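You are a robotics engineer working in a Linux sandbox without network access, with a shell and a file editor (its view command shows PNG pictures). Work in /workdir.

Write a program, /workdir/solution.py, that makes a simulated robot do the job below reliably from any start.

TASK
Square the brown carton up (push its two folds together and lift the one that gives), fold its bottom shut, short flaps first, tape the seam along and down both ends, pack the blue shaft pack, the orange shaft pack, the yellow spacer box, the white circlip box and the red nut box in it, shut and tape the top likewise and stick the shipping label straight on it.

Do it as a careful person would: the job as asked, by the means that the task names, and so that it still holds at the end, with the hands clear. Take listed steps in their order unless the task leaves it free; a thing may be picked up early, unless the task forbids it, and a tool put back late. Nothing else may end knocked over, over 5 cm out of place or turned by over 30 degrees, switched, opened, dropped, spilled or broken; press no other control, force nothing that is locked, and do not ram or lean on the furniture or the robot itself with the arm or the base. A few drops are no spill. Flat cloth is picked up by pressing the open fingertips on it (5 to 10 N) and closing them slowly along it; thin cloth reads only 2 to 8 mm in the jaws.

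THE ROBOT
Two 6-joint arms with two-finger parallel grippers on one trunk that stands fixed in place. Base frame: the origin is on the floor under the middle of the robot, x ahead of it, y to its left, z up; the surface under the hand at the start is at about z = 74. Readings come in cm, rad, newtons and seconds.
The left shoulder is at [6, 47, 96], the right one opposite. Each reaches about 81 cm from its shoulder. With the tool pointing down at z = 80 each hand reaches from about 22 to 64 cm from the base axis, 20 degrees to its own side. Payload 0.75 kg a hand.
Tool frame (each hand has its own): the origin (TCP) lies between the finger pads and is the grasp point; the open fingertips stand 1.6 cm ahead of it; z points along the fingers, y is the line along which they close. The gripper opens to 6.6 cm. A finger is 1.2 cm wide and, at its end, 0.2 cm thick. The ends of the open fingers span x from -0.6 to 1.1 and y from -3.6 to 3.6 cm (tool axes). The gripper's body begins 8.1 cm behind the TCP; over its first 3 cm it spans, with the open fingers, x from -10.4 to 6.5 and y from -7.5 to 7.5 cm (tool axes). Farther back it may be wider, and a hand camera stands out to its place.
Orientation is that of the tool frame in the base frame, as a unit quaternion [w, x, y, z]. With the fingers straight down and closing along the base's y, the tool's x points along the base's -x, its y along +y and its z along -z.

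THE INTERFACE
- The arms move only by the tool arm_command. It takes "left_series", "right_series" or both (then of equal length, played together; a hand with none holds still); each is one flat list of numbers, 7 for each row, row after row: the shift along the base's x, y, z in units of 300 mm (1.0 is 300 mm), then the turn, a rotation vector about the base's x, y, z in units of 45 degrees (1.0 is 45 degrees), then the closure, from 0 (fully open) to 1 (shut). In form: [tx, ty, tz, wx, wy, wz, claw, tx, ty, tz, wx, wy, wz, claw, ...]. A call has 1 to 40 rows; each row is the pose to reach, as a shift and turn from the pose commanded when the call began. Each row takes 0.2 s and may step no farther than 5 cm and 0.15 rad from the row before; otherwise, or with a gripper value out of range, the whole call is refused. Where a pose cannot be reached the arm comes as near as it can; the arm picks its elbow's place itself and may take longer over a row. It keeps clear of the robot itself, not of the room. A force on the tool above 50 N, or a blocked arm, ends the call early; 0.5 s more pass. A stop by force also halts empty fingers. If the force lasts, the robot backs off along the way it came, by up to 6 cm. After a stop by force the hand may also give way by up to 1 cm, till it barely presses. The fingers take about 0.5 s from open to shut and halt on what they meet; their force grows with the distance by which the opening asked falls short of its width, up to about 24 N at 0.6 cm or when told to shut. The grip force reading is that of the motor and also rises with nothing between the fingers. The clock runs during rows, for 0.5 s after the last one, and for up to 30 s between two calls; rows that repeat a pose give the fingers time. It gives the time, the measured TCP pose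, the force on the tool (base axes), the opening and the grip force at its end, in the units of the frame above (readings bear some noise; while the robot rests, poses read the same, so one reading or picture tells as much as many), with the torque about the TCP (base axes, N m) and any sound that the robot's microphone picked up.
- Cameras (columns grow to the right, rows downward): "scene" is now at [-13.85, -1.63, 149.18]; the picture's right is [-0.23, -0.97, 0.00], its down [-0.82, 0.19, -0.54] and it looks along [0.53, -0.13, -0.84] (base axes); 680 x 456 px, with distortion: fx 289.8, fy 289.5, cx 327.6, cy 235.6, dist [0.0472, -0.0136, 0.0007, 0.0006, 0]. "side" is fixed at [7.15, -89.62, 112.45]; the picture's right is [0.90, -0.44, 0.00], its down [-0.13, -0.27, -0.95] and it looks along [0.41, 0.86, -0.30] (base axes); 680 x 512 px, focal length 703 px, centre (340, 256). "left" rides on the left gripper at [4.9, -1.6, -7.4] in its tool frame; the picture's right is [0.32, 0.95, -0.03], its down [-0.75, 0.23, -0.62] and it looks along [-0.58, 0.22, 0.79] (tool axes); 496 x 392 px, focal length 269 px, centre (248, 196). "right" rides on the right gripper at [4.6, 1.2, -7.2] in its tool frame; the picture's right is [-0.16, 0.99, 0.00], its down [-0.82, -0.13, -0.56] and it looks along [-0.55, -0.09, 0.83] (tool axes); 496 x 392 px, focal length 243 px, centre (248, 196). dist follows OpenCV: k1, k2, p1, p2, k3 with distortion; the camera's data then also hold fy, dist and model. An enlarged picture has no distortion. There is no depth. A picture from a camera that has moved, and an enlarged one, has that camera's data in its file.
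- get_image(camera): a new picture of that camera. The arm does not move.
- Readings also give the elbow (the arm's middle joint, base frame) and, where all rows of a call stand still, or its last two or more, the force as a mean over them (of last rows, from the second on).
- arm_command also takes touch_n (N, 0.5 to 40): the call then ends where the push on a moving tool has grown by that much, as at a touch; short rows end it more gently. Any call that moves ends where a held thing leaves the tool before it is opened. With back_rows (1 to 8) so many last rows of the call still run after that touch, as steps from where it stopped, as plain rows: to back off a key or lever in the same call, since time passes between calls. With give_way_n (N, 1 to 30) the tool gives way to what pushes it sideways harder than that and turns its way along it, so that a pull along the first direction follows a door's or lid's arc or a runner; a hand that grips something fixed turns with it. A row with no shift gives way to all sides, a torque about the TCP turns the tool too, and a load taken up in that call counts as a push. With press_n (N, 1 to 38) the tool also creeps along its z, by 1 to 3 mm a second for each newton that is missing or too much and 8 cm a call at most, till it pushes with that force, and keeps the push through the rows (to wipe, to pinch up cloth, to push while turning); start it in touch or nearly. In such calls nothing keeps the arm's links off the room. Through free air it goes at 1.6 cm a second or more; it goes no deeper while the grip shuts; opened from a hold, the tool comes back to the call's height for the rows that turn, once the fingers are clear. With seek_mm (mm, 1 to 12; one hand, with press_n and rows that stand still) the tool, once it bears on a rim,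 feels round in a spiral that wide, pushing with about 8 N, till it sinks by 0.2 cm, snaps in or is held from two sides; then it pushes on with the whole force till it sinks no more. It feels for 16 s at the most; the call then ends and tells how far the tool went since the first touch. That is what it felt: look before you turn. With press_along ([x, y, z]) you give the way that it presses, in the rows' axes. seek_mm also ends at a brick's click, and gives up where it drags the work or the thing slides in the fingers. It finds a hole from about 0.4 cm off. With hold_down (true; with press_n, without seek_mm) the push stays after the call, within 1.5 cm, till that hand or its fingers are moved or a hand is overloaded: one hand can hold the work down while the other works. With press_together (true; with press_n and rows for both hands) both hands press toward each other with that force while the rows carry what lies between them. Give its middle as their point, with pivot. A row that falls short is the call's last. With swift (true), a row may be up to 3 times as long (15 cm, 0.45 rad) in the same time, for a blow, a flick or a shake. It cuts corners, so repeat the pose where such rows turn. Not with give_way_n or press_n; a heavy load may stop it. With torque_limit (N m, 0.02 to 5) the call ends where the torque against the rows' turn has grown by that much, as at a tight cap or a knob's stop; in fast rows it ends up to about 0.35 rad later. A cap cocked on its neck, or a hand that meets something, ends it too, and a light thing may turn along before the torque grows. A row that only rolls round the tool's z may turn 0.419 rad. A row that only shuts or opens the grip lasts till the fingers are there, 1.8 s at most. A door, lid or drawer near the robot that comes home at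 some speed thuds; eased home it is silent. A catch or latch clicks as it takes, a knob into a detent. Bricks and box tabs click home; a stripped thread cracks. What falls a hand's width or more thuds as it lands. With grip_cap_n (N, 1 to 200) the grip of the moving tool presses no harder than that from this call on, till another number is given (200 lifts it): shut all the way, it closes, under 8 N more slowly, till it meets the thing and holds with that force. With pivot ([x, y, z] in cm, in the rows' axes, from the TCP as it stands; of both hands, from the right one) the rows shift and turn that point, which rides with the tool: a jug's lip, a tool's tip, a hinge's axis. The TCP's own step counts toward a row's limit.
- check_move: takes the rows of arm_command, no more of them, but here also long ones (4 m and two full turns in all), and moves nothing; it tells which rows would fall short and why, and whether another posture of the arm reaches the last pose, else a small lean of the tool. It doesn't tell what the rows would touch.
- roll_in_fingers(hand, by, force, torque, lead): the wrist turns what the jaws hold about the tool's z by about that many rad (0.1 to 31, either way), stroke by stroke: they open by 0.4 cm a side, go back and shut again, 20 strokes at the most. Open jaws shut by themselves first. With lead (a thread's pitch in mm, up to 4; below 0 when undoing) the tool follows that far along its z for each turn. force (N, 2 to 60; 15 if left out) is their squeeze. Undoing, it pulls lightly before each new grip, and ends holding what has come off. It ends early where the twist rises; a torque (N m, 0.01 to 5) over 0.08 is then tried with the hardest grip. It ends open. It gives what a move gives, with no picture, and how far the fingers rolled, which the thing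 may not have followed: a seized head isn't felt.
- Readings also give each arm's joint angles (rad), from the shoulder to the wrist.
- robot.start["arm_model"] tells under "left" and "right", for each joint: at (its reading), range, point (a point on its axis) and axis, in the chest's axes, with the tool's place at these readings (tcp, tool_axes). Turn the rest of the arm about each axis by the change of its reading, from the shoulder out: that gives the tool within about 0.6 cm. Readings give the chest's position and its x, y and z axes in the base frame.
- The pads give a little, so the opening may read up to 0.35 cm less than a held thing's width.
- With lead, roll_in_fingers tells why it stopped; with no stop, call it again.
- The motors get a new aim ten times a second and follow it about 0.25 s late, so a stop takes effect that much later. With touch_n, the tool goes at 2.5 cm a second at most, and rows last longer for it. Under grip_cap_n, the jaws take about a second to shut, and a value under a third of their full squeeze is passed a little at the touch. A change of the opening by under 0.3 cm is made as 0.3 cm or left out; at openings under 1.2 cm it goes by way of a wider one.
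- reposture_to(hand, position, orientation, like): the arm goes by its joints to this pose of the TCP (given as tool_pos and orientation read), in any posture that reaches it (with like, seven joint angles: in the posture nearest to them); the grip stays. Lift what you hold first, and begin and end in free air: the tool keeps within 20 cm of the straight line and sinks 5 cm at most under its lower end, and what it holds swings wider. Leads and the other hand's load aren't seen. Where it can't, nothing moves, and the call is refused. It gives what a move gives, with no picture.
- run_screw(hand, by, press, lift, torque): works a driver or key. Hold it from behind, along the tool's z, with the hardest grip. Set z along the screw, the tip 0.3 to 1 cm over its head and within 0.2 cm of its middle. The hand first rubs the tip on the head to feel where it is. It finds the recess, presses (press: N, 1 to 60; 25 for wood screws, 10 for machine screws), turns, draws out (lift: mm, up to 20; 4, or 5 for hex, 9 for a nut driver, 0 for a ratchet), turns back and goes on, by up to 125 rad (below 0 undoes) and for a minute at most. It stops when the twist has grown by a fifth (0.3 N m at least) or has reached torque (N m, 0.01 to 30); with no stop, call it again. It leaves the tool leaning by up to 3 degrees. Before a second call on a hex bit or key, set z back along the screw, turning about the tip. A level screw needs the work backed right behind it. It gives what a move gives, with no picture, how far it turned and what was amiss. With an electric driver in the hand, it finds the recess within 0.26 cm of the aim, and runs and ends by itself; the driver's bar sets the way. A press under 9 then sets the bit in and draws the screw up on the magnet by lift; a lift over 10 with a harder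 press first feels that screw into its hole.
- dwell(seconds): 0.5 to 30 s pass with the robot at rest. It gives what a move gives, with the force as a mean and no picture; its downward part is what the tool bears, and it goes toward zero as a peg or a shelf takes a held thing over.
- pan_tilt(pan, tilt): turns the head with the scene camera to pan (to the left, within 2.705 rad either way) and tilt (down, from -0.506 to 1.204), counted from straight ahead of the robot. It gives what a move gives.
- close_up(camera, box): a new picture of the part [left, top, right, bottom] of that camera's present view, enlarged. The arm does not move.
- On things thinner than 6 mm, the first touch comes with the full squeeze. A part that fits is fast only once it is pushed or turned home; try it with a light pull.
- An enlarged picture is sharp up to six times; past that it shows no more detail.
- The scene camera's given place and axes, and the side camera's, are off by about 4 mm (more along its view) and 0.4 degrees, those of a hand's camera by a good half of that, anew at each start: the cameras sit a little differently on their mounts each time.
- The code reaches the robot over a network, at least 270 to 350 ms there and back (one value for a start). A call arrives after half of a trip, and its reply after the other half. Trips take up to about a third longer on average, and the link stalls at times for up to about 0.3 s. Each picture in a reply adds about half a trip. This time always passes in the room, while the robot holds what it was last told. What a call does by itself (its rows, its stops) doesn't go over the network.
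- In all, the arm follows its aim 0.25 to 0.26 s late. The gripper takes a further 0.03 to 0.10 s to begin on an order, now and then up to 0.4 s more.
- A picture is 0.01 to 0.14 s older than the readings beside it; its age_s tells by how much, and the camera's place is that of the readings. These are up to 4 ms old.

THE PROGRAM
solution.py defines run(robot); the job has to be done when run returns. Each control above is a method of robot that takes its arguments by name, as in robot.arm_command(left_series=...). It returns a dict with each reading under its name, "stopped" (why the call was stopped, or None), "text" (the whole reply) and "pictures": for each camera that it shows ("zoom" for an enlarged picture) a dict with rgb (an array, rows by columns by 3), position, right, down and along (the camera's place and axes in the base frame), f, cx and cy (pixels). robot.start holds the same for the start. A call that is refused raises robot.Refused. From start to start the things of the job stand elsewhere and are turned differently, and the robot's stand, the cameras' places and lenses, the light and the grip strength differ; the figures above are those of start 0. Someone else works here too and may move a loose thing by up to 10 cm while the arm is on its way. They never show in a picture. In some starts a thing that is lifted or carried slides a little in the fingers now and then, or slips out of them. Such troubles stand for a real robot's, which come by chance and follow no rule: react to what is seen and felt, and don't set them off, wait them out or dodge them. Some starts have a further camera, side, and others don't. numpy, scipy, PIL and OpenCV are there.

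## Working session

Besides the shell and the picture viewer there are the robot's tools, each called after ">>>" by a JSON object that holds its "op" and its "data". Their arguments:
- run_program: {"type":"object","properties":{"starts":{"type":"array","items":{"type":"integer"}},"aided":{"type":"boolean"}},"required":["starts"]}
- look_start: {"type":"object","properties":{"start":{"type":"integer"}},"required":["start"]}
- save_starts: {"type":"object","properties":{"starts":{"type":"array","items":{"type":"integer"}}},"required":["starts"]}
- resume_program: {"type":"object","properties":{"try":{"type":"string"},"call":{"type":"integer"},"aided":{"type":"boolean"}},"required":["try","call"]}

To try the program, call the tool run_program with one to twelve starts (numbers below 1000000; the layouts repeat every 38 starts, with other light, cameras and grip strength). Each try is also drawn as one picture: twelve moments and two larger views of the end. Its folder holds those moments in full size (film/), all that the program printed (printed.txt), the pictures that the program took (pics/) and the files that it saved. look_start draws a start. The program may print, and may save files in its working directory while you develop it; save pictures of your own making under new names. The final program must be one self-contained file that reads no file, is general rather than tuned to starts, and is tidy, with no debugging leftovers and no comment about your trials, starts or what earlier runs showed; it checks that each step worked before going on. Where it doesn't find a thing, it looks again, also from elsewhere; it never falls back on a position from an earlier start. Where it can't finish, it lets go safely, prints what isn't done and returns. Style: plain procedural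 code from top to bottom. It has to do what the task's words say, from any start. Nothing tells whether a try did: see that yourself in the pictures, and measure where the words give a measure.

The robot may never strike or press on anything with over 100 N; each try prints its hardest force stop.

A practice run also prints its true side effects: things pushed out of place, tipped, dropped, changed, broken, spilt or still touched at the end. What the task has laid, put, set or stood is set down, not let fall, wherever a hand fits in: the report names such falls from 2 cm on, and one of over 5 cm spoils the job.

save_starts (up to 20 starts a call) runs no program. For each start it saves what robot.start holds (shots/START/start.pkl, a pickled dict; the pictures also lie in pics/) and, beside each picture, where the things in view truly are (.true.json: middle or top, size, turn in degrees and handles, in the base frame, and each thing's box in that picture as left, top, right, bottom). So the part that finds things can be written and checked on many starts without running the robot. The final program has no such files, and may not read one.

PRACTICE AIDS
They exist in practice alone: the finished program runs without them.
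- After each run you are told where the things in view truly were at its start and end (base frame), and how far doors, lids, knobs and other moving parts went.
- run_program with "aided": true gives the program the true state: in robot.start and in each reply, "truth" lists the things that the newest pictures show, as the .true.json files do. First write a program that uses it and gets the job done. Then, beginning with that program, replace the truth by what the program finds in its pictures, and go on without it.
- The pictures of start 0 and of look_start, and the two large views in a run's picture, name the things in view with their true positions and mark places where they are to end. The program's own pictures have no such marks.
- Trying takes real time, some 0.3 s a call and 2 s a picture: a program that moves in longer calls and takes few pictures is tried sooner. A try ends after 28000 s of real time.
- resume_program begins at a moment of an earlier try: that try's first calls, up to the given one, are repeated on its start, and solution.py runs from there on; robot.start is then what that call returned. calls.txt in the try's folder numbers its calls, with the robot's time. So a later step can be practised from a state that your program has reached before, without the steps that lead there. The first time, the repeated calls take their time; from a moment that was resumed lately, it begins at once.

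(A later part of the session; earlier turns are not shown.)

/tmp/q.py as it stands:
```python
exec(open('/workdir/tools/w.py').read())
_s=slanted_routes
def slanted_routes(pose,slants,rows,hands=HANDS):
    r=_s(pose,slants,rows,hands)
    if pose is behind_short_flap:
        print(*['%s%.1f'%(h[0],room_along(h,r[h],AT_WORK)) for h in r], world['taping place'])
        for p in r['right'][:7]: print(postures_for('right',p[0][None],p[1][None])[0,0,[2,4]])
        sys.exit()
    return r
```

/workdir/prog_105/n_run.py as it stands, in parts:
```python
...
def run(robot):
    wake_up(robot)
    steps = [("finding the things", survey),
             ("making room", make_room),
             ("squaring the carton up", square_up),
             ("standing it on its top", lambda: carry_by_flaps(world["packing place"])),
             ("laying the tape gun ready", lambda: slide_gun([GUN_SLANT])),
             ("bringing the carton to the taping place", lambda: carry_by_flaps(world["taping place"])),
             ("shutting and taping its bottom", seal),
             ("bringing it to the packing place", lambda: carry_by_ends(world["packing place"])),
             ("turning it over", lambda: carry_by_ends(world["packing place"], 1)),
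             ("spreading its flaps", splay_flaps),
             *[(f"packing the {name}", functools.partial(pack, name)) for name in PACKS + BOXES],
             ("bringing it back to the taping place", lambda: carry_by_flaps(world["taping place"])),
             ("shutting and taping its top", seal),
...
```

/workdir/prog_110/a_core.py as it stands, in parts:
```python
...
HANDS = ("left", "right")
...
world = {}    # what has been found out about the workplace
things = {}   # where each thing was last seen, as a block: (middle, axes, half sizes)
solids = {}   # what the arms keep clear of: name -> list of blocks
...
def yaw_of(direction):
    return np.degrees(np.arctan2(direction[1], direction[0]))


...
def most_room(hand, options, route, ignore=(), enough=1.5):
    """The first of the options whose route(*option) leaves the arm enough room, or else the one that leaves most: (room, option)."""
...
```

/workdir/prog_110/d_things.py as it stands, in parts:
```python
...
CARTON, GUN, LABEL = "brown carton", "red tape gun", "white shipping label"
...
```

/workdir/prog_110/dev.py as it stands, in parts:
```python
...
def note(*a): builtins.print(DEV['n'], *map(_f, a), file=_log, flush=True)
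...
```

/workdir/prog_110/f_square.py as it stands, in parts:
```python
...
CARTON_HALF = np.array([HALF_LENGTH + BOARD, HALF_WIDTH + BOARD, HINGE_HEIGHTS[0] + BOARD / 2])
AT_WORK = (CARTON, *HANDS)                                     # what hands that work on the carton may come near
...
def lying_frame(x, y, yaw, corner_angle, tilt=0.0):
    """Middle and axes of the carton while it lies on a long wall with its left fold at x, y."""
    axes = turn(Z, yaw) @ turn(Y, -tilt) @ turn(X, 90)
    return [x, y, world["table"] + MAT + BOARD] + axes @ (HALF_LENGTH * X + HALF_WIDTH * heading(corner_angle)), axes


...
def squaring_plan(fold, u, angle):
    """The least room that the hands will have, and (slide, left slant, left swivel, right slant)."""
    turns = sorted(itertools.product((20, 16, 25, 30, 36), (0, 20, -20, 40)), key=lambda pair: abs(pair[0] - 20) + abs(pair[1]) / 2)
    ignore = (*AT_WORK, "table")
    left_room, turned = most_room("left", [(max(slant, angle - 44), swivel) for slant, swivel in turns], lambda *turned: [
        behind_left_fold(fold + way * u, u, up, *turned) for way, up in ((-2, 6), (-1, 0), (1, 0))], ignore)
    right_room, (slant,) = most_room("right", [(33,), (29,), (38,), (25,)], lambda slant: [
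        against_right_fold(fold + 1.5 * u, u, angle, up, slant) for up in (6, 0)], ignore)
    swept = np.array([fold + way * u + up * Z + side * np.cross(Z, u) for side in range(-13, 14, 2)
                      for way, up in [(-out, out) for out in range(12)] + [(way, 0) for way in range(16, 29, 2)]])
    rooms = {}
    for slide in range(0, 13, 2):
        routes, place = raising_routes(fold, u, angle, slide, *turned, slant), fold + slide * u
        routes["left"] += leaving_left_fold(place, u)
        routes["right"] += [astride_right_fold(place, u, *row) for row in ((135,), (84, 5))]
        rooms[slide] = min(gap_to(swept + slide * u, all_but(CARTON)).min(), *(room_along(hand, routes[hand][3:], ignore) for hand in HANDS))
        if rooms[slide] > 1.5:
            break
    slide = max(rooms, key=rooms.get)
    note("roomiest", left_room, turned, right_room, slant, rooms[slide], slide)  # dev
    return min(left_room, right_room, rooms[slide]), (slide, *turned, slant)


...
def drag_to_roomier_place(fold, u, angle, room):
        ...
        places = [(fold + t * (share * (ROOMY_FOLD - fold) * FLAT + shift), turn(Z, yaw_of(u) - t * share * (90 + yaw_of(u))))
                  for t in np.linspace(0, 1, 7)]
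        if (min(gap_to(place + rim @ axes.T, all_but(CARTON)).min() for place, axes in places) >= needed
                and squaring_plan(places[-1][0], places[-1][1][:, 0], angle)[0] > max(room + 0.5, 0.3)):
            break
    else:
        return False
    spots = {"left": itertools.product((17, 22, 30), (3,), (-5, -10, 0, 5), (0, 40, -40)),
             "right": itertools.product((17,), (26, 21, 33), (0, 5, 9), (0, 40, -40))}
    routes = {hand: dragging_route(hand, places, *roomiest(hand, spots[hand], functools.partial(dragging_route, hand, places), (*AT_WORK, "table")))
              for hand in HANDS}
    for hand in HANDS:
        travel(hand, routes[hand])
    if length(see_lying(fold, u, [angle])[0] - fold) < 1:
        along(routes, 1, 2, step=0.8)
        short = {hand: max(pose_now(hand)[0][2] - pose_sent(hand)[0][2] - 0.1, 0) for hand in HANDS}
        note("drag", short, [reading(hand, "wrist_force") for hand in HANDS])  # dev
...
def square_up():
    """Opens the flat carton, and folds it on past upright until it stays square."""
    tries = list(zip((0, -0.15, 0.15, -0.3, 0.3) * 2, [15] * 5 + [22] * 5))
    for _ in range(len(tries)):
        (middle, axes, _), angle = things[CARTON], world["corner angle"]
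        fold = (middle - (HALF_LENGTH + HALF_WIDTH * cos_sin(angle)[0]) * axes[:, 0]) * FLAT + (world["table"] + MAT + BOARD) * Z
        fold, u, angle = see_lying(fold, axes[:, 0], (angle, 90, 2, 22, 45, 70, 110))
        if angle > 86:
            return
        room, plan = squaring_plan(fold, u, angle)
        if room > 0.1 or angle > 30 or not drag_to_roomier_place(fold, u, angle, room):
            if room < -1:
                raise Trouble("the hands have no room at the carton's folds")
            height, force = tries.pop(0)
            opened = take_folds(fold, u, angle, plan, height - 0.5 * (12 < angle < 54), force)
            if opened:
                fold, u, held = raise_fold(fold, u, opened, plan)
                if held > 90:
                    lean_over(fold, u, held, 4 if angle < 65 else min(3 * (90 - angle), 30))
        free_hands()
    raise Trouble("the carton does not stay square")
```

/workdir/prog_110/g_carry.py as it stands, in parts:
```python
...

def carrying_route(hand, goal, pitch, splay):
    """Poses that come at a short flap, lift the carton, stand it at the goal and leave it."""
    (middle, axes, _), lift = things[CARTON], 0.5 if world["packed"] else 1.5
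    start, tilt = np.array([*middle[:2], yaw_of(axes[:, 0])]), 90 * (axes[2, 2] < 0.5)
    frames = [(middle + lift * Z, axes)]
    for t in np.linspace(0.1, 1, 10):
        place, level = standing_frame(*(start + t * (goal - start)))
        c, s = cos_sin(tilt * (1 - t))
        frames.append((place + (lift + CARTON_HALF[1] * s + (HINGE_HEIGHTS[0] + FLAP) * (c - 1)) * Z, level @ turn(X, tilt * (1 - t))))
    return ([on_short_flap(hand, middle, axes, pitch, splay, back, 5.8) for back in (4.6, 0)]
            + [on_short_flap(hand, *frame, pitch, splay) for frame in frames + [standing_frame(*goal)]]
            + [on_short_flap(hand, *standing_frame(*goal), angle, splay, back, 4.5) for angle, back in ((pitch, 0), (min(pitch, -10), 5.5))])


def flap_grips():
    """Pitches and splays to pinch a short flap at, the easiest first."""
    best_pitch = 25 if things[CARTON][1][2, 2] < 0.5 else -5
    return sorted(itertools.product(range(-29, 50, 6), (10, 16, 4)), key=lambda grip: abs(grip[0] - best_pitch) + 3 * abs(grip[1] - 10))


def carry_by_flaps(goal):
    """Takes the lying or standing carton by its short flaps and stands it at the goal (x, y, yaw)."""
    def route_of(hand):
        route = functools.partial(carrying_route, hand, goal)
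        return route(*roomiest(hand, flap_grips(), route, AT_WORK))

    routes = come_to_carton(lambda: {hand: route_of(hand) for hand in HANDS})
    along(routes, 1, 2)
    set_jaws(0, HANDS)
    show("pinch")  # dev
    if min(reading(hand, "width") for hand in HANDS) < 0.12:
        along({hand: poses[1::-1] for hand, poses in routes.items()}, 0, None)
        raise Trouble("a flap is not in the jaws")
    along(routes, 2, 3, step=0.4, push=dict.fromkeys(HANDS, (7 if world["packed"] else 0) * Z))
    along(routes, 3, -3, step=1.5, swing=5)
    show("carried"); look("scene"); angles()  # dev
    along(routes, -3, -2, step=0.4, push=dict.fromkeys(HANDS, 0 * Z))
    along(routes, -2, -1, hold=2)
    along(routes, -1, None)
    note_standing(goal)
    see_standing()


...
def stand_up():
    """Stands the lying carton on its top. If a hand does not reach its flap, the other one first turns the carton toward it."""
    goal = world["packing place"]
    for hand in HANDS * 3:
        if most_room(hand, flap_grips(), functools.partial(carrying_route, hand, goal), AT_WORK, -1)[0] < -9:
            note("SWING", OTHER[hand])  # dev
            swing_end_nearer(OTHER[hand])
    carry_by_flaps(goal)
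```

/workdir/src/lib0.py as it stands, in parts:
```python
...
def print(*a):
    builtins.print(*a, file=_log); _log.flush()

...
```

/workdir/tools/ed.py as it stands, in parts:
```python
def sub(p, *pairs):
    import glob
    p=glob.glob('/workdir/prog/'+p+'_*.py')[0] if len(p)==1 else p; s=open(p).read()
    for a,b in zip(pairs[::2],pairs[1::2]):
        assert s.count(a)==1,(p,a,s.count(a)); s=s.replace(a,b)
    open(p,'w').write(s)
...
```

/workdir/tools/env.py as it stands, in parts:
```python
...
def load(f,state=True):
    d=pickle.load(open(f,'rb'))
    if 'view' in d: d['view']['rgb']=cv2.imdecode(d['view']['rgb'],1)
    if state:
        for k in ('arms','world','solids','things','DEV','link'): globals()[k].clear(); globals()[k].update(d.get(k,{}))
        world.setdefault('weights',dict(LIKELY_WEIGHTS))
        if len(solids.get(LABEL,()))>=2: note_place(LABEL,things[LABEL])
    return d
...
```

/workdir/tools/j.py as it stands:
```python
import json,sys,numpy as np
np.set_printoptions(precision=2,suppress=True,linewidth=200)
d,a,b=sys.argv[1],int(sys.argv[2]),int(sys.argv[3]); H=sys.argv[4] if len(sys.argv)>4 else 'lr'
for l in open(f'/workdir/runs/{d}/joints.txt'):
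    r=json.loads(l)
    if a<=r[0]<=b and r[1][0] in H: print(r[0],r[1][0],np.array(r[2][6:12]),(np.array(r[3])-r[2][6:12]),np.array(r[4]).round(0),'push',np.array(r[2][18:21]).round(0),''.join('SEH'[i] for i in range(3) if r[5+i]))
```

```bash
cd /workdir && cat prog/dev.py exp/go.py exp/one.py exp/x.py; cat tools/s.sh; cat tools/ed.py
```

```text
# ---- dev only
import pickle, base64, json, builtins, time, traceback, zlib
np.set_printoptions(precision=2, suppress=True, linewidth=220)
DEV = {'n': 0, 'truth': {}, 'clock': 0}
_log = open('log.txt', 'w'); _jl = open('joints.txt', 'w')
def _f(a):
    if isinstance(a, (float, np.floating)): return f'{a:.2f}'
    if isinstance(a, dict): return '{' + ' '.join(f'{k}:{_f(v)}' for k, v in a.items()) + '}'
    if isinstance(a, (list, tuple)): return '(' + ' '.join(_f(v) for v in a) + ')'
    return str(a)
def note(*a): builtins.print(DEV['n'], *map(_f, a), file=_log, flush=True)
def dev_reply(control, r):
    DEV['n'] += 1; DEV['clock'] = r.get('clock', DEV['clock'])
    link['sounds'] = link.get('sounds', '') + ' '.join(re.findall(r'heard.*', r['text']))
    for t in r.get('truth') or []: DEV['truth'][t['name']] = dict(t, n=DEV['n'])
    if control not in ('get_image', 'close_up', 'pan_tilt'):
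        extra = [l[:170] for l in r['text'].split('\n') if l and not l.startswith(('clock', 'left_', 'right_', 'chest', 'head', 'left joints', 'right joints', 'stops so far'))]
        if extra: note('!', extra)
def dev_moved(hand, row, stop, options):
    builtins.print(json.dumps([DEV['n'], hand, list(row), list(joints_now(hand)), list(reading(hand, 'wrist_force')), bool(stop), bool(arms[hand]['exact']), bool(arms[hand]['holds'])]), file=_jl, flush=True)
    if np.abs(joints_now(hand) - row[6:12]).max() > 0.3 and not stop: note('OFF POSTURE', hand, joints_now(hand), row[6:12])
def dev_unreachable(hand, cut):
    o = postures_for(hand, cut[0], cut[1]); m = joint_margin(o); k = m.max(1).argmin()
    note('UNREACHABLE', hand, 'now', arms[hand]['joints'], 'worst', k, len(o), cut[0][k], o[k, 0], o[k, 1], 'first', o[0, 0], 'last', o[-1, 0])
def dev_state(): return dict(arms=arms, world=world, solids=solids, things=things, DEV=DEV, link={k: v for k, v in link.items() if k != 'robot'})
def ckpt(name=''):
    pickle.dump(dev_state(), open(f"state_{DEV['n']}.pkl", 'wb')); note('CKPT', name, 't', DEV['clock'], 'cpu', time.process_time())
def dev_resume(robot):
    s = pickle.loads(zlib.decompress(base64.b64decode(STATE)))
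    for k, v in s.items(): globals()[k].update(v)
    link['robot'] = robot
    for h in HANDS:
        if 'weight' not in arms[h]: let_go_of_load(h)
        if 'aim' not in arms[h]: arms[h]['aim'] = arms[h]['joints'] - joint_lag(h, arms[h]['joints'], arms[h]['way'])
    world.setdefault('packed', {}); world.setdefault('weights', dict(LIKELY_WEIGHTS)); world.setdefault('corner angle', 2.0)
    if 'mat' not in world: note_table(np.array([42.1, -8.5, world['table']]), turn(Z, -94.6))
    globals()['wake_up'] = lambda robot: None
    if not things:
        old = dict(solids); solids.clear()
        for n, b in old.items():
            if n != 'feeder': note_place(n, b)
def dev_view(tag, view, **more):
    v = dict(view); v['rgb'] = cv2.imencode('.png', view['rgb'])[1]
    pickle.dump(dict(tag=tag, view={k: x for k, x in v.items() if k == 'rgb' or np.size(x) < 50}, **dev_state(), **more), open(f"view_{DEV['n']:04d}_{tag}.pkl", 'wb'))
def show(tag='', hands=HANDS):
    for h in hands:
        p, R = pose_now(h); pc, Rc, _ = pose_sent(h)
        note(tag, h[0], 'p', p, 'dp', p - pc, 'dR', np.degrees(vector_of(R @ Rc.T)).round(1), 'F', reading(h, 'wrist_force'), 'w', reading(h, 'width'))
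def angles(tag=''):
    T = DEV['truth']; c = T.get('brown carton')
    if c: note(tag, 'carton', c['centre'], c['yaw'], c['tilt'], '' if c['n'] == DEV['n'] else '(old)', {k[13:].replace(' flap', '').replace('bottom', 'B').replace('top', 'T').replace(' ', ''): str(t['now']) for k, t in sorted(T.items()) if 'now' in t and t['n'] == DEV['n'] and min(abs(t['now']), abs(t['now'] - 90)) > 1.5})
def dev_main(robot, job):
    try:
        if STATE: dev_resume(robot)
        for t in robot.start.get('truth') or []: DEV['truth'][t['name']] = dict(t, n=DEV['n'])
        job(robot)
    except Exception as e:
        note('CRASH', type(e).__name__, str(e)[:250], [f'{f.name}:{f.lineno}' for f in traceback.extract_tb(e.__traceback__)][1:])
        if 'Rb' in str(type(robot)): raise
    ckpt('end')
def dev_spotted(name, view, fit):
    t = DEV['truth'].get(name.replace('white ship', 'ship')); m, ax, half = things[name]; e = ''
    if t and t['n'] == DEV['n']:
        c = np.array(t['centre']) + (8 * heading(t['yaw']) + 0.3 * Z if name == CARTON else 0); d = m - c
        e = ('err', d - DEV.get('gauge', 0), round((yaw_of(ax[:, 0]) - t['yaw'] + 45) % 90 - 45, 1))
        if name == CARTON and world['table felt'] and 'gauge' not in DEV: DEV['gauge'] = d
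    if world['table felt']: note('spotted', name, view['camera'], fit[0], fit[1], m, round(yaw_of(ax[:, 0]), 1), *e)
def dev_gun(tag):
    look_closely(corners_of(*things[CARTON]), 25); g = DEV['truth'].get(GUN); snd = (link['sounds'].count('rip'), 'snap' * link['sounds'].count('snap'))
    M, B, _ = things[CARTON]; p, R = pose_now('right'); pc, Rc, _ = pose_sent('right'); w = arms['right']['working point']; c = DEV['truth'][CARTON]
    c = np.array(c['centre']) + DEV['gauge'] + 8.2 * heading(c['yaw'] + 90); r = ''
    if g and g['n'] == DEV['n']:
        C = np.array(g['centre']); d = unit(np.array(g['handles'][0]) - C); m, ax = carried_frame('right')
        z = unit(ax[:, 2] - d * (ax[:, 2] @ d)); a = -turn(z, -10.4) @ d; r = (C + 14.5 * a - 5.15 * np.cross(z, a) + DEV['gauge'] - M) @ B
    note(tag, 'true', r, 'model', (p + R @ w - M) @ B, 'sent', (pc + Rc @ w - M) @ B, 'w', reading('right', 'width'), 'carton', (c - M) @ B, *snd)
def dev_off(name, block):
    t = DEV['truth'].get(name.replace('white ship', 'ship'))
    return ('off', (block[0] - t['centre'] - DEV['gauge']) @ block[1]) if t and t['n'] == DEV['n'] else ''
def dev_inside(hand):
    dev_view('inside', look(hand)); M, B, _ = things[CARTON]
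    note('inside', [(n.split()[0], (t['centre'] + DEV['gauge'] - M) @ B, t['yaw'], t.get('tilt')) for n in PACKS + BOXES + ('shipping label',) for t in [DEV['truth'].get(n)] if t and t['n'] == DEV['n'] and length(t['centre'] - M) < 16])
def dev_steps(steps): return steps[len(steps) - DEV.get('left', len(steps)):]
def dev_trouble(e):
    note('TROUBLE', str(e)[:250], [f'{f.name}:{f.lineno}' for f in traceback.extract_tb(e.__traceback__)][1:]); ckpt('trouble')
    DEV['troubles'] = DEV.get('troubles', 0) + 1
    if 'Rb' in str(type(link['robot'])) or DEV['troubles'] > DEV.get('allow', 7): raise e
    dev_view('trouble', look_closely(np.array([45, 0, 78]), 32))
def dev_label(tag):
    p = pose_now('left')[0] if tag != 'stuck' else things[CARTON][0]
    dev_view('label', look_closely(p, 14)); t = DEV['truth'].get('shipping label'); M, B, _ = things[CARTON]
    if t and t['n'] == DEV['n']: note('label', tag, (t['centre'] + DEV['gauge'] - M) @ B, t['yaw'], t['tilt'], t['foot_top_z'] - M[2], 'carton', yaw_of(B[:, 0]))
def job(robot):
    DEV['allow']=DEV.get('troubles',0)+6
    whole(robot)
def job(robot):
    DEV['allow']=DEV.get('troubles',0)+1
    global dev_steps
    old=dev_steps
    def dev_steps(steps):
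        s=old(steps); return s[:1]+[(t,lambda: 1/0) for t,_ in s[1:]]
    whole(robot)
def job(robot):
    DEV['allow']=DEV.get('troubles',0)+3
    free_hands(); whole(robot)
#!/bin/bash
# s.sh RUN : one-line stage summary and troubles
cd /workdir; for R in $(ls -d runs/$1_* | sort -V); do echo "== ${R#runs/} $(grep -E 'CKPT [a-zD]' $R/log.txt | grep -vE 'CKPT (trouble|end)' | tail -1 | cut -c1-70)"; grep -E "TROUBLE|CRASH|RECOVERY|OFF POST|thud|${G:-zzzz}" $R/log.txt | cut -c1-${W:-190}; done
def sub(p, *pairs):
    import glob
    p=glob.glob('/workdir/prog/'+p+'_*.py')[0] if len(p)==1 else p; s=open(p).read()
    for a,b in zip(pairs[::2],pairs[1::2]):
        assert s.count(a)==1,(p,a,s.count(a)); s=s.replace(a,b)
    open(p,'w').write(s)
def redef(p, name, text):
    import glob,re
    p=glob.glob('/workdir/prog/'+p+'_*.py')[0]; s=open(p).read()
    m=re.search(r'^def '+name+r'\(.*?(?=\n\n\n|\n?\Z)',s,re.S|re.M); assert m,name
    s=s[:m.start()]+text.strip('\n')+s[m.end():] if text else s[:m.start()].rstrip('\n')+s[m.end():]
    open(p,'w').write(s)
```

```bash
cd /workdir && cat tools/q.py; cat tools/env.py | head -40; grep -c SWING runs/*/log.txt | grep -v ':0' | tail -20; echo; grep -c "^[0-9]* drag " runs/*/log.txt | grep -v ':0' | tail
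```

```text
exec(open('/workdir/tools/w.py').read())
def job(r):
    load('/workdir/runs/'+os.environ['ST']+'.pkl'); link['robot']=r
    exec(os.environ['DO'],globals())
# exec this: program namespace for offline work
import os,sys,glob
os.makedirs('/tmp/dry',exist_ok=True); os.chdir('/tmp/dry')
for _p in sorted(glob.glob('/workdir/prog/[a-z]_*.py'))+['/workdir/prog/dev.py']: exec(compile(open(_p).read(),_p,'exec'))
os.chdir('/workdir'); STATE=''
def note(*a): print(*map(_f,a))
def dev_view(*a,**k): pass
def load(f,state=True):
    d=pickle.load(open(f,'rb'))
    if 'view' in d: d['view']['rgb']=cv2.imdecode(d['view']['rgb'],1)
    if state:
        for k in ('arms','world','solids','things','DEV','link'): globals()[k].clear(); globals()[k].update(d.get(k,{}))
        world.setdefault('weights',dict(LIKELY_WEIGHTS))
        if len(solids.get(LABEL,()))>=2: note_place(LABEL,things[LABEL])
    return d
def mont(ims,cols,scale=1,out='/workdir/v/a.png'):
    ims=[cv2.resize(i,None,fx=scale,fy=scale,interpolation=cv2.INTER_AREA if scale<1 else cv2.INTER_LINEAR) for i in ims]; h=max(i.shape[0] for i in ims); w=max(i.shape[1] for i in ims)
    M=np.zeros((h*((len(ims)-1)//cols+1),w*cols,3),np.uint8)
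    for k,i in enumerate(ims): M[k//cols*h:k//cols*h+i.shape[0],k%cols*w:k%cols*w+i.shape[1]]=i if i.ndim==3 else i[...,None]
    cv2.imwrite(out,M[...,::-1])
def draw(view,parts,col=(0,255,0),im=None):
    im=view['rgb'].copy() if im is None else im
    cv2.drawContours(im,cv2.findContours(silhouette(view,parts),cv2.RETR_LIST,cv2.CHAIN_APPROX_NONE)[0],-1,col,1); return im
runs/106_start25/log.txt:3
runs/107_start25/log.txt:4
runs/108_start25/log.txt:1
runs/110_start24/log.txt:5

runs/110_start24/log.txt:2
runs/110_start31/log.txt:1
runs/110_start37/log.txt:1
```

```bash
cd /workdir && cat > /tmp/m.py <<'E'
exec(open('/workdir/tools/env.py').read())
load('/workdir/runs/110_start24/state_449.pkl')
goal=world['packing place']; print(goal)
for n in list(solids):
    if n!=CARTON: del solids[n]
for yaw in (-115,-105,-95,-85,-75,-65):
    print('yaw',yaw,' y:',list(range(20,-17,-3)))
    for x in range(50,27,-3):
        s=''
        for y in range(20,-17,-3):
            things[CARTON]=(*lying_frame(x,y,yaw,90),CARTON_HALF)
            ok=[most_room(h,flap_grips(),functools.partial(carrying_route,h,goal),AT_WORK,-1)[0]>-1 for h in HANDS]
            s+=' '+('.' if all(ok) else 'L' if ok[1] else 'R' if ok[0] else 'B')
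        print(x,s)
E
time python3 /tmp/m.py
```

```text
[ 35.  -4. -90.]
yaw -115  y: [20, 17, 14, 11, 8, 5, 2, -1, -4, -7, -10, -13, -16]
50  . . . . . . . . . . . . .
47  . . . . . . . . . . . . .
44  . . . . . . . . . . . . R
41  . . . . . . . . . . . . R
38  . . . . . . . . . . . . R
35  . . . . . . . . . . . . R
32  . . . . . . . . . . . . R
29  . . . . . . . . . . . . R
yaw -105  y: [20, 17, 14, 11, 8, 5, 2, -1, -4, -7, -10, -13, -16]
50  . . . . . . . . . . . . .
47  . . . . . . . . . . . . .
44  . . . . . . . . . . . R R
41  . . . . . . . . . . . R R
38  . . . . . . . . . . R R R
35  . . . . . . . . . . R R R
32  . . . . . . . . . . R R R
29  . . . . . . . . . . R R R
yaw -95  y: [20, 17, 14, 11, 8, 5, 2, -1, -4, -7, -10, -13, -16]
50  . . . . . . . . . . . . .
47  . . . . . . . . . . . . .
44  . . . . . . . . . . . . .
41  . . . . . . . . . . . R R
38  . . . . . . . . . R R R R
35  . . . . . . . . . R R R R
32  . . . . . . . . . R R R R
29  . . . . . . . . . R R R R
yaw -85  y: [20, 17, 14, 11, 8, 5, 2, -1, -4, -7, -10, -13, -16]
50  . . . . . . . . . . . . L
47  . . . . . . . . . . . . L
44  . . . . . . . . . . . . .
41  . . . . . . . . . . . . .
38  . . . . . . . . . . . R .
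35  . . . . . . . . . . R R R
32  . . . . . . . . R R R R R
29  . . . . . . . . R R R R R
yaw -75  y: [20, 17, 14, 11, 8, 5, 2, -1, -4, -7, -10, -13, -16]
50  . . . . . . . . . . L L L
47  . . . . . . . . . . . L L
44  . . . . . . . . . . . L L
41  . . . . . . . . . . . L L
38  . . . . . . . . . . . L L
35  . . . . . . . . . . . L L
32  . . . . . . . . . . R B B
29  . . . . . . . . R R R B B
yaw -65  y: [20, 17, 14, 11, 8, 5, 2, -1, -4, -7, -10, -13, -16]
50  . . . . . . . . . L L L L
47  . . . . . . . . . L L L L
44  . . . . . . . . . L L L L
41  . . . . . . . . . L L L L
38  . . . . . . . . . L L L L
35  . . . . . . . . . L L L L
32  . . . . . . . . . L L L L
29  . . . . . . . . . L L L L
real	0m11.389s
user	0m11.434s
sys	0m0.056s
```

```bash
cd /workdir && python3 tools/j.py 110_start24 190 196 r; python3 tools/j.py 110_start24 214 221 r; for s in 31 37; do grep -E "drag" runs/110_start$s/log.txt | cut -c1-200; done; python3 tools/j.py 110_start31 $(grep -E "^[0-9]+ drag " runs/110_start31/log.txt | awk '{print $1, $1+3}') r;  python3 tools/j.py 110_start37 $(grep -E "^[0-9]+ drag " runs/110_start37/log.txt | awk '{print $1, $1+3}') r
```

```text
191 r [ 0.57 -0.02  2.5   0.02  0.35 -0.04] [ 0.01  0.   -0.   -0.01  0.    0.02] [2. 0. 5.] push [0. 0. 0.] E
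193 r [ 0.57  0.22  2.54  0.04  0.07 -0.05] [ 0.   -0.02  0.01  0.05  0.01 -0.05] [-3. -3. 23.] push [0. 0. 0.] E
194 r [ 0.57  0.21  2.54  0.04  0.08 -0.05] [ 0.01 -0.01  0.01 -0.05 -0.    0.06] [ 2.  1. -0.] push [ 0.  0. -6.] E
195 r [ 0.58  0.26  2.43  0.16  0.14 -0.24] [-0.01 -0.04  0.06 -0.06 -0.01  0.11] [ 8.  5. -1.] push [ 0.  0. -6.] SE
214 r [ 0.54  0.01  2.47  0.02  0.36 -0.04] [-0.    0.    0.   -0.   -0.01 -0.  ] [1. 1. 6.] push [0. 0. 0.] E
216 r [ 0.54  0.24  2.5   0.03  0.09 -0.05] [ 0.   -0.02  0.    0.03  0.01 -0.03] [-5. -5. 26.] push [0. 0. 0.] E
217 r [ 0.54  0.23  2.5   0.03  0.1  -0.04] [ 0.01 -0.01  0.01 -0.04  0.    0.04] [ 8.  5. -2.] push [ 0.  0. -6.] E
218 r [ 0.58  0.3   2.35  0.13  0.18 -0.21] [-0.   -0.01  0.01 -0.01  0.01  0.01] [-17. -16.  27.] push [ 0.  0. -6.] E
219 r [ 0.58  0.3   2.35  0.13  0.18 -0.21] [-0.   -0.01 -0.   -0.01  0.02  0.01] [ -9. -10.  15.] push [0. 0. 0.] E
220 r [ 0.58  0.1   2.32  0.07  0.41 -0.15] [ 0.01  0.01 -0.   -0.    0.    0.  ] [-2. -1. -7.] push [0. 0. 0.] E
221 r [ 0.58  0.1   2.32  0.07  0.41 -0.15] [ 0.01  0.   -0.01 -0.    0.    0.  ] [-3.  0. -7.] push [0. 0. 0.] E
180 drag {left:0 right:0.35} ([-1.   1.3  5.6] [-3.2 -3.2 17.7])
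181 dragging l p [39.4  -5.06 75.1 ] dp [-0.11 -0.   -0.01] dR [ 0.  -0.3 -0.1] F [-1.3  3.4 10.7] w 4.0
181 dragging r p [ 37.96 -28.62  75.54] dp [-0.25 -0.06  0.08] dR [-0.3  0.1  0.5] F [ 4.   1.8 -0.8] w 4.0
179 drag {left:0 right:0.34} ([ 1.5 -0.4  4.3] [-1.6  0.9 11.9])
180 dragging l p [40.68 -5.16 74.57] dp [-0.23 -0.17 -0.06] dR [-0.3  0.  -0.4] F [ 3.1 -3.6 11.3] w 4.03
180 dragging r p [ 43.23 -29.94  74.99] dp [-0.19  0.01  0.02] dR [-0.1  0.1  0.5] F [ 4.6  3.6 -0.9] w 3.99
180 r [ 0.52  0.38  2.25 -0.02  0.22 -0.03] [ 0.   -0.02  0.01 -0.03  0.    0.02] [-3. -3. 18.] push [0. 0. 0.] E
181 r [ 0.52  0.37  2.25 -0.02  0.23 -0.03] [ 0.   -0.01  0.01 -0.01  0.    0.  ] [ 4.  2. -1.] push [ 0.  0. -6.] E
182 r [ 0.57  0.41  2.16  0.01  0.27 -0.09] [-0.01 -0.    0.    0.    0.01 -0.  ] [-8. -9. 14.] push [ 0.  0. -6.] E
183 r [ 0.57  0.41  2.16  0.01  0.27 -0.09] [-0.   -0.   -0.    0.    0.01 -0.01] [-8. -8.  7.] push [0. 0. 0.] E
179 r [ 0.44  0.46  2.1  -0.08  0.33  0.06] [ 0.   -0.01  0.   -0.01 -0.    0.  ] [-2.  1. 12.] push [0. 0. 0.] E
180 r [ 0.44  0.45  2.1  -0.08  0.34  0.06] [ 0.   -0.    0.01  0.   -0.   -0.01] [ 5.  4. -1.] push [ 0.  0. -6.] E
181 r [ 0.62  0.44  2.14 -0.1   0.33  0.1 ] [-0.   -0.    0.    0.01 -0.01 -0.01] [ 3.  3. -0.] push [ 0.  0. -6.] E
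182 r [ 0.62  0.44  2.14 -0.1   0.33  0.1 ] [ 0.   -0.    0.   -0.01 -0.    0.01] [ 4.  2. -6.] push [0. 0. 0.] E
```

```bash
cd /workdir && cat > /tmp/e1.py <<'E'
exec(open('/workdir/tools/ed.py').read())
sub('f','''    slide = max(rooms, key=rooms.get)
    note("roomiest", left_room, turned, right_room, slant, rooms[slide], slide)  # dev
    return min(left_room, right_room, rooms[slide]), (slide, *turned, slant)''',
'''    slide = max(rooms, key=rooms.get)
    afterward = np.inf if reaches_flap("right", lying_frame(*(fold + (slide + 2) * u)[:2], yaw_of(u), 90)) else 0
    note("roomiest", left_room, turned, right_room, slant, rooms[slide], slide, afterward)  # dev
    return min(left_room, right_room, rooms[slide], afterward), (slide, *turned, slant)''',
'''(17,), (26, 21, 33), (0, 5, 9), (0, 40, -40))''','''(17,), (21, 26, 33), (9, 5, 0), (0, 40, -40))''',
'''    tries = list(zip((0, -0.15, 0.15, -0.3, 0.3) * 2, [15] * 5 + [22] * 5))
    for _ in range(len(tries)):
''','''    tries = itertools.cycle(zip((-0.25, -0.45, -0.1, -0.6, -0.35, 0.1), (15, 15, 15, 22, 22, 22)))
    for _ in range(12):
''','tries.pop(0)','next(tries)')
sub('g','''def carrying_route(hand, goal, pitch, splay):
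    """Poses that come at a short flap, lift the carton, stand it at the goal and leave it."""
    (middle, axes, _), lift = things[CARTON], 0.5 if world["packed"] else 1.5
''','''def carrying_route(hand, carton, goal, pitch, splay):
    """Poses that come at a short flap, lift the carton, stand it at the goal and leave it."""
    (middle, axes), lift = carton[:2], 0.5 if world["packed"] else 1.5
''','''def carry_by_flaps(goal):''','''def reaches_flap(hand, carton):
    """Whether a hand could do its part in standing up a carton that lies with this middle and these axes."""
    return most_room(hand, flap_grips(), functools.partial(carrying_route, hand, carton, world["packing place"]), AT_WORK, -1)[0] > -9


def carry_by_flaps(goal):''','functools.partial(carrying_route, hand, goal)\n        return','functools.partial(carrying_route, hand, things[CARTON], goal)\n        return',
'''    goal = world["packing place"]
    for hand in HANDS * 3:
        if most_room(hand, flap_grips(), functools.partial(carrying_route, hand, goal), AT_WORK, -1)[0] < -9:
''','''    for hand in HANDS * 3:
        if not reaches_flap(hand, things[CARTON]):
''','    carry_by_flaps(goal)\n','    carry_by_flaps(world["packing place"])\n')
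E
python3 /tmp/e1.py; grep -n "carrying_route" prog/*.py tools/*.py | cut -c1-150
python3 - <<'E'
import glob,re,collections
rows=[]
for f in sorted(glob.glob('/workdir/runs/*/log.txt')):
    if int(f.split('/')[-2][:3])<90: continue
    L=open(f).read().split('\n')
    for i,l in enumerate(L):
        m=re.match(r'\d+ touch (-?[\d.]+) (-?[\d.]+) (-?[\d.]+)$',l)
        if m and 'push' in L[i+1]:
            p=L[i+1].split()
            nxt=[x for x in L[i+2:i+6] if 'carton fit' in x]
            a=float(re.search(r'\[(.*?)\]',nxt[0]).group(1).split()[3]) if nxt else 0
            rows.append((float(m.group(1)),float(p[4]),a>9,int(p[2]),f.split('/')[-2]))
d=collections.defaultdict(list)
for h,z,ok,F,r in rows: d[h].append((z,ok))
for h in sorted(d): print(h,len(d[h]),sum(o for _,o in d[h]),' '.join(f"{z:.2f}{'+' if o else 'x'}" for z,o in sorted(d[h])))
E
```

```text
prog/g_carry.py:64:def carrying_route(hand, carton, goal, pitch, splay):
prog/g_carry.py:86:    return most_room(hand, flap_grips(), functools.partial(carrying_route, hand, carton, world["packing place"]), AT_WORK, -1)[0] >
prog/g_carry.py:92:        route = functools.partial(carrying_route, hand, things[CARTON], goal)
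tools/w2.py:10:                rt=functools.partial(carrying_route,h,world['packing place']); r,g=most_room(h,flap_grips(),rt,AT_WORK)
-0.3 3 2 -0.49+ -0.42+ -0.30x
-0.15 18 15 -0.69+ -0.54+ -0.54+ -0.48+ -0.44+ -0.41+ -0.40+ -0.39+ -0.34+ -0.33+ -0.32x -0.31x -0.25+ -0.22x -0.19+ -0.18+ -0.18+ -0.13+
0.0 64 46 -0.55+ -0.54+ -0.53x -0.49+ -0.49+ -0.45+ -0.45+ -0.44+ -0.42+ -0.40+ -0.39+ -0.38+ -0.38+ -0.37+ -0.36+ -0.35+ -0.35+ -0.34x -0.34+ -0.32+ -0.32+ -0.32+ -0.31+ -0.31+ -0.31+ -0.30+ -0.30+ -0.29+ -0.29+ -0.28+ -0.28+ -0.27+ -0.26+ -0.26+ -0.26+ -0.24+ -0.24+ -0.24+ -0.23x -0.23+ -0.22x -0.22+ -0.21+ -0.21+ -0.20x -0.20+ -0.19x -0.19+ -0.16+ -0.16+ -0.14x -0.13+ -0.11x -0.08+ -0.07x -0.06x -0.06x -0.05x -0.02x -0.02x -0.01x 0.04x 0.08x 0.17x
0.15 3 0 0.04x 0.14x 0.14x
0.3 1 0 0.27x
```

```bash
cd /workdir && grep -nE "white|aside|TROUBLE|rake|search|CKPT|trial|strength" runs/110_start26/log.txt | cut -c1-220 | head -70; ls runs/110_start26/*.pkl | grep state | xargs -n1 basename | tr '\n' ' '
```

```text
7:132 spotted white shipping label scene 1.00 1.00 [58.4  26.76 81.56] 8.30 err [-0.07  0.09 -0.17] 0.30
13:138 spotted white circlip box scene 1.00 1.00 [48.4  26.37 75.99] -87.20 err [-0.07  0.1  -0.24] -0.20
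15:139 CKPT making room t 292.40 cpu 37.72
18:142 spotted white circlip box scene 1.00 1.00 [48.39 26.36 75.99] -87.10 err [-0.08  0.09 -0.24] -0.10
20:143 aside yellow spacer box left (0 -16 0) [43.29 18.22 76.01] [38.   38.   76.01] 120.00
24:150 trial l p [42.53 18.92 76.75] dp [-0.21  0.46 -0.46] dR [1.  0.7 0. ] F [ -1.4   1.5 -10.4] w 5.12
25:150 strength 26.91 2.30
27:159 aside white circlip box left (0 0 26) [48.39 26.36 75.99] [30.   20.   75.99] 0.00
28:161 spotted white circlip box left 1.00 0.97 [47.74 26.58 75.99] -87.30 err [-0.73  0.31 -0.24] -0.30
29:163 spotted white circlip box left 0.96 0.96 [47.8  26.58 75.99] -87.00 err [-0.66  0.31 -0.24] -0.00
31:166 grip white circlip box l p [48.43 26.41 75.63] dp [ 0.01 -0.07 -0.02] dR [-0.2 -0.   0.2] F [ 1.5 -1.1  7.5] w 5.95
33:168 TROUBLE stopped in row 6 (left hand): the held thing left the tool; the commanded pose is now the measured one (make_room:2428 clear_boxes:2420 move_aside:2398 take:1775 move:505 follow:373 go_on_after:402)
34:168 CKPT trouble t 369.70 cpu 42.73
37:184 spotted white circlip box scene 1.00 1.00 [50.79 26.69 75.93] -88.60 err [ 0.22  0.23 -0.31] -0.60
39:185 aside red nut box left (0 0 0) [33.37 30.15 76.01] [31.   32.   76.01] 120.00
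43:192 trial l p [32.86 30.17 77.06] dp [-0.16  0.08 -0.15] dR [ 0.5  0.5 -0.4] F [-1.6  1.6 -9.8] w 5.12
44:192 strength 65.32 2.10
46:201 aside yellow spacer box left (0 0 0) [38.2  38.22 76.  ] [33. 23. 76.] 120.00
50:208 trial l p [37.47 38.21 76.94] dp [-0.34  0.07 -0.26] dR [ 0.2  0.9 -0.4] F [ -1.9   0.1 -11.6] w 5.15
51:208 strength 62.28 2.30
53:217 CKPT squaring the carton up t 478.70 cpu 48.23
73:250 CKPT standing it on its top t 564.00 cpu 58.59
85:265 CKPT laying the tape gun ready t 621.50 cpu 60.22
88:266 CKPT bringing the carton to the taping place t 621.50 cpu 60.42
100:278 CKPT shutting and taping its bottom t 643.30 cpu 61.71
116:296 CKPT  t 694.80 cpu 66.36
118:299 TROUBLE stopped in row 10 (right hand): the arm was blocked; the commanded pose is now the measured one (seal:2045 fold_shut:1689 press_long_flaps_down:1657 leave_long_flap:1652 move:505 follow:373 go_on_after:40
119:299 CKPT trouble t 702.40 cpu 66.39
147:343 CKPT  t 807.60 cpu 83.47
166:371 trial r p [ 53.39 -56.97  77.38] dp [-0.14 -0.19 -0.18] dR [-0.3  0.1  0.1] F [  9.7  -5.1 -10.9] w 2.2
167:371 strength 24.84 3.50
214:443 CKPT bringing it to the packing place t 1035.50 cpu 92.64
226:456 CKPT turning it over t 1067.50 cpu 93.97
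238:472 CKPT spreading its flaps t 1117.00 cpu 95.54
245:481 CKPT packing the blue shaft pack t 1155.30 cpu 97.37
249:483 search 17 1
251:485 spotted white circlip box scene 1.00 1.00 [50.49 26.55 75.96] -86.90 err [-0.08  0.08 -0.27] 1.10
253:486 search 17 1
265:506 trial r p [ 58.71 -30.06  77.89] dp [0.48 0.05 0.91] dR [ 0.  -1.2  0. ] F [ 2.5  0.9 -8.7] w 3.15
266:506 strength 0.94 5.50
274:518 CKPT packing the orange shaft pack t 1237.20 cpu 100.43
278:520 search 39 2
280:522 spotted white circlip box scene 1.00 1.00 [50.5  26.54 75.96] -87.00 err [-0.07  0.07 -0.27] 1.00
282:523 aside red nut box left (0 0 0) [31.15 32.08 76.01] [31.   33.   76.01] 0.00
286:530 trial l p [30.76 32.06 77.22] dp [-0.03  0.03  0.  ] dR [ 0.3  0.3 -0.4] F [ 2.  -1.4 -7. ] w 5.12
287:530 strength 71.21 2.10
289:538 aside yellow spacer box left (180 0 0) [33.11 23.09 76.01] [40.   32.   76.01] 0.00
293:545 trial l p [33.  23.2 77.1] dp [-0.19  0.09 -0.12] dR [ 0.5  0.2 -0.4] F [ 3.1 -1.2 -8.9] w 5.12
294:545 strength 56.41 2.30
296:555 search 10 failed
297:555 search 10 failed
298:555 search 360 6
310:572 search 17 1
312:574 spotted white circlip box scene 0.98 0.98 [50.89 26.74 75.91] -89.40 err [ 0.32  0.27 -0.32] -1.40
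314:575 search 132 failed
315:575 search 138 3
323:587 search 15 1
325:589 spotted white circlip box scene 0.97 0.69 [50.96 26.94 75.86] -87.40 err [ 0.39  0.47 -0.37] 0.60
327:590 search 15 1
339:610 trial l p [34.59 21.29 77.49] dp [ 0.25 -0.35  0.42] dR [-0.4 -0.4 -0.3] F [ 2.3 -1.1 -7.9] w 3.17
340:610 strength 43.94 5.50
348:622 CKPT packing the yellow spacer box t 1461.50 cpu 109.81
356:632 trial l p [39.1  32.17 76.91] dp [-0.27 -0.2  -0.26] dR [ 0.2  0.7 -0.1] F [  8.2  -3.4 -11. ] w 5.15
357:632 strength 40.07 2.30
365:644 CKPT packing the white circlip box t 1518.20 cpu 111.06
368:646 spotted white circlip box scene 0.99 0.99 [50.77 26.67 75.93] -87.80 err [ 0.2   0.21 -0.3 ] 0.20
369:646 search 4 failed
370:646 search 4 failed
371:646 search 4 1
372:647 spotted white circlip box scene 1.00 1.00 [50.78 26.69 75.93] -87.90 err [ 0.21  0.22 -0.3 ] 0.10
state_139.pkl state_168.pkl state_217.pkl state_250.pkl state_265.pkl state_266.pkl state_278.pkl state_296.pkl state_299.pkl state_343.pkl state_443.pkl state_456.pkl state_472.pkl state_481.pkl state_518.pkl state_622.pkl state_644.pkl state_662.pkl state_674.pkl state_686.pkl state_698.pkl state_710.pkl 
```

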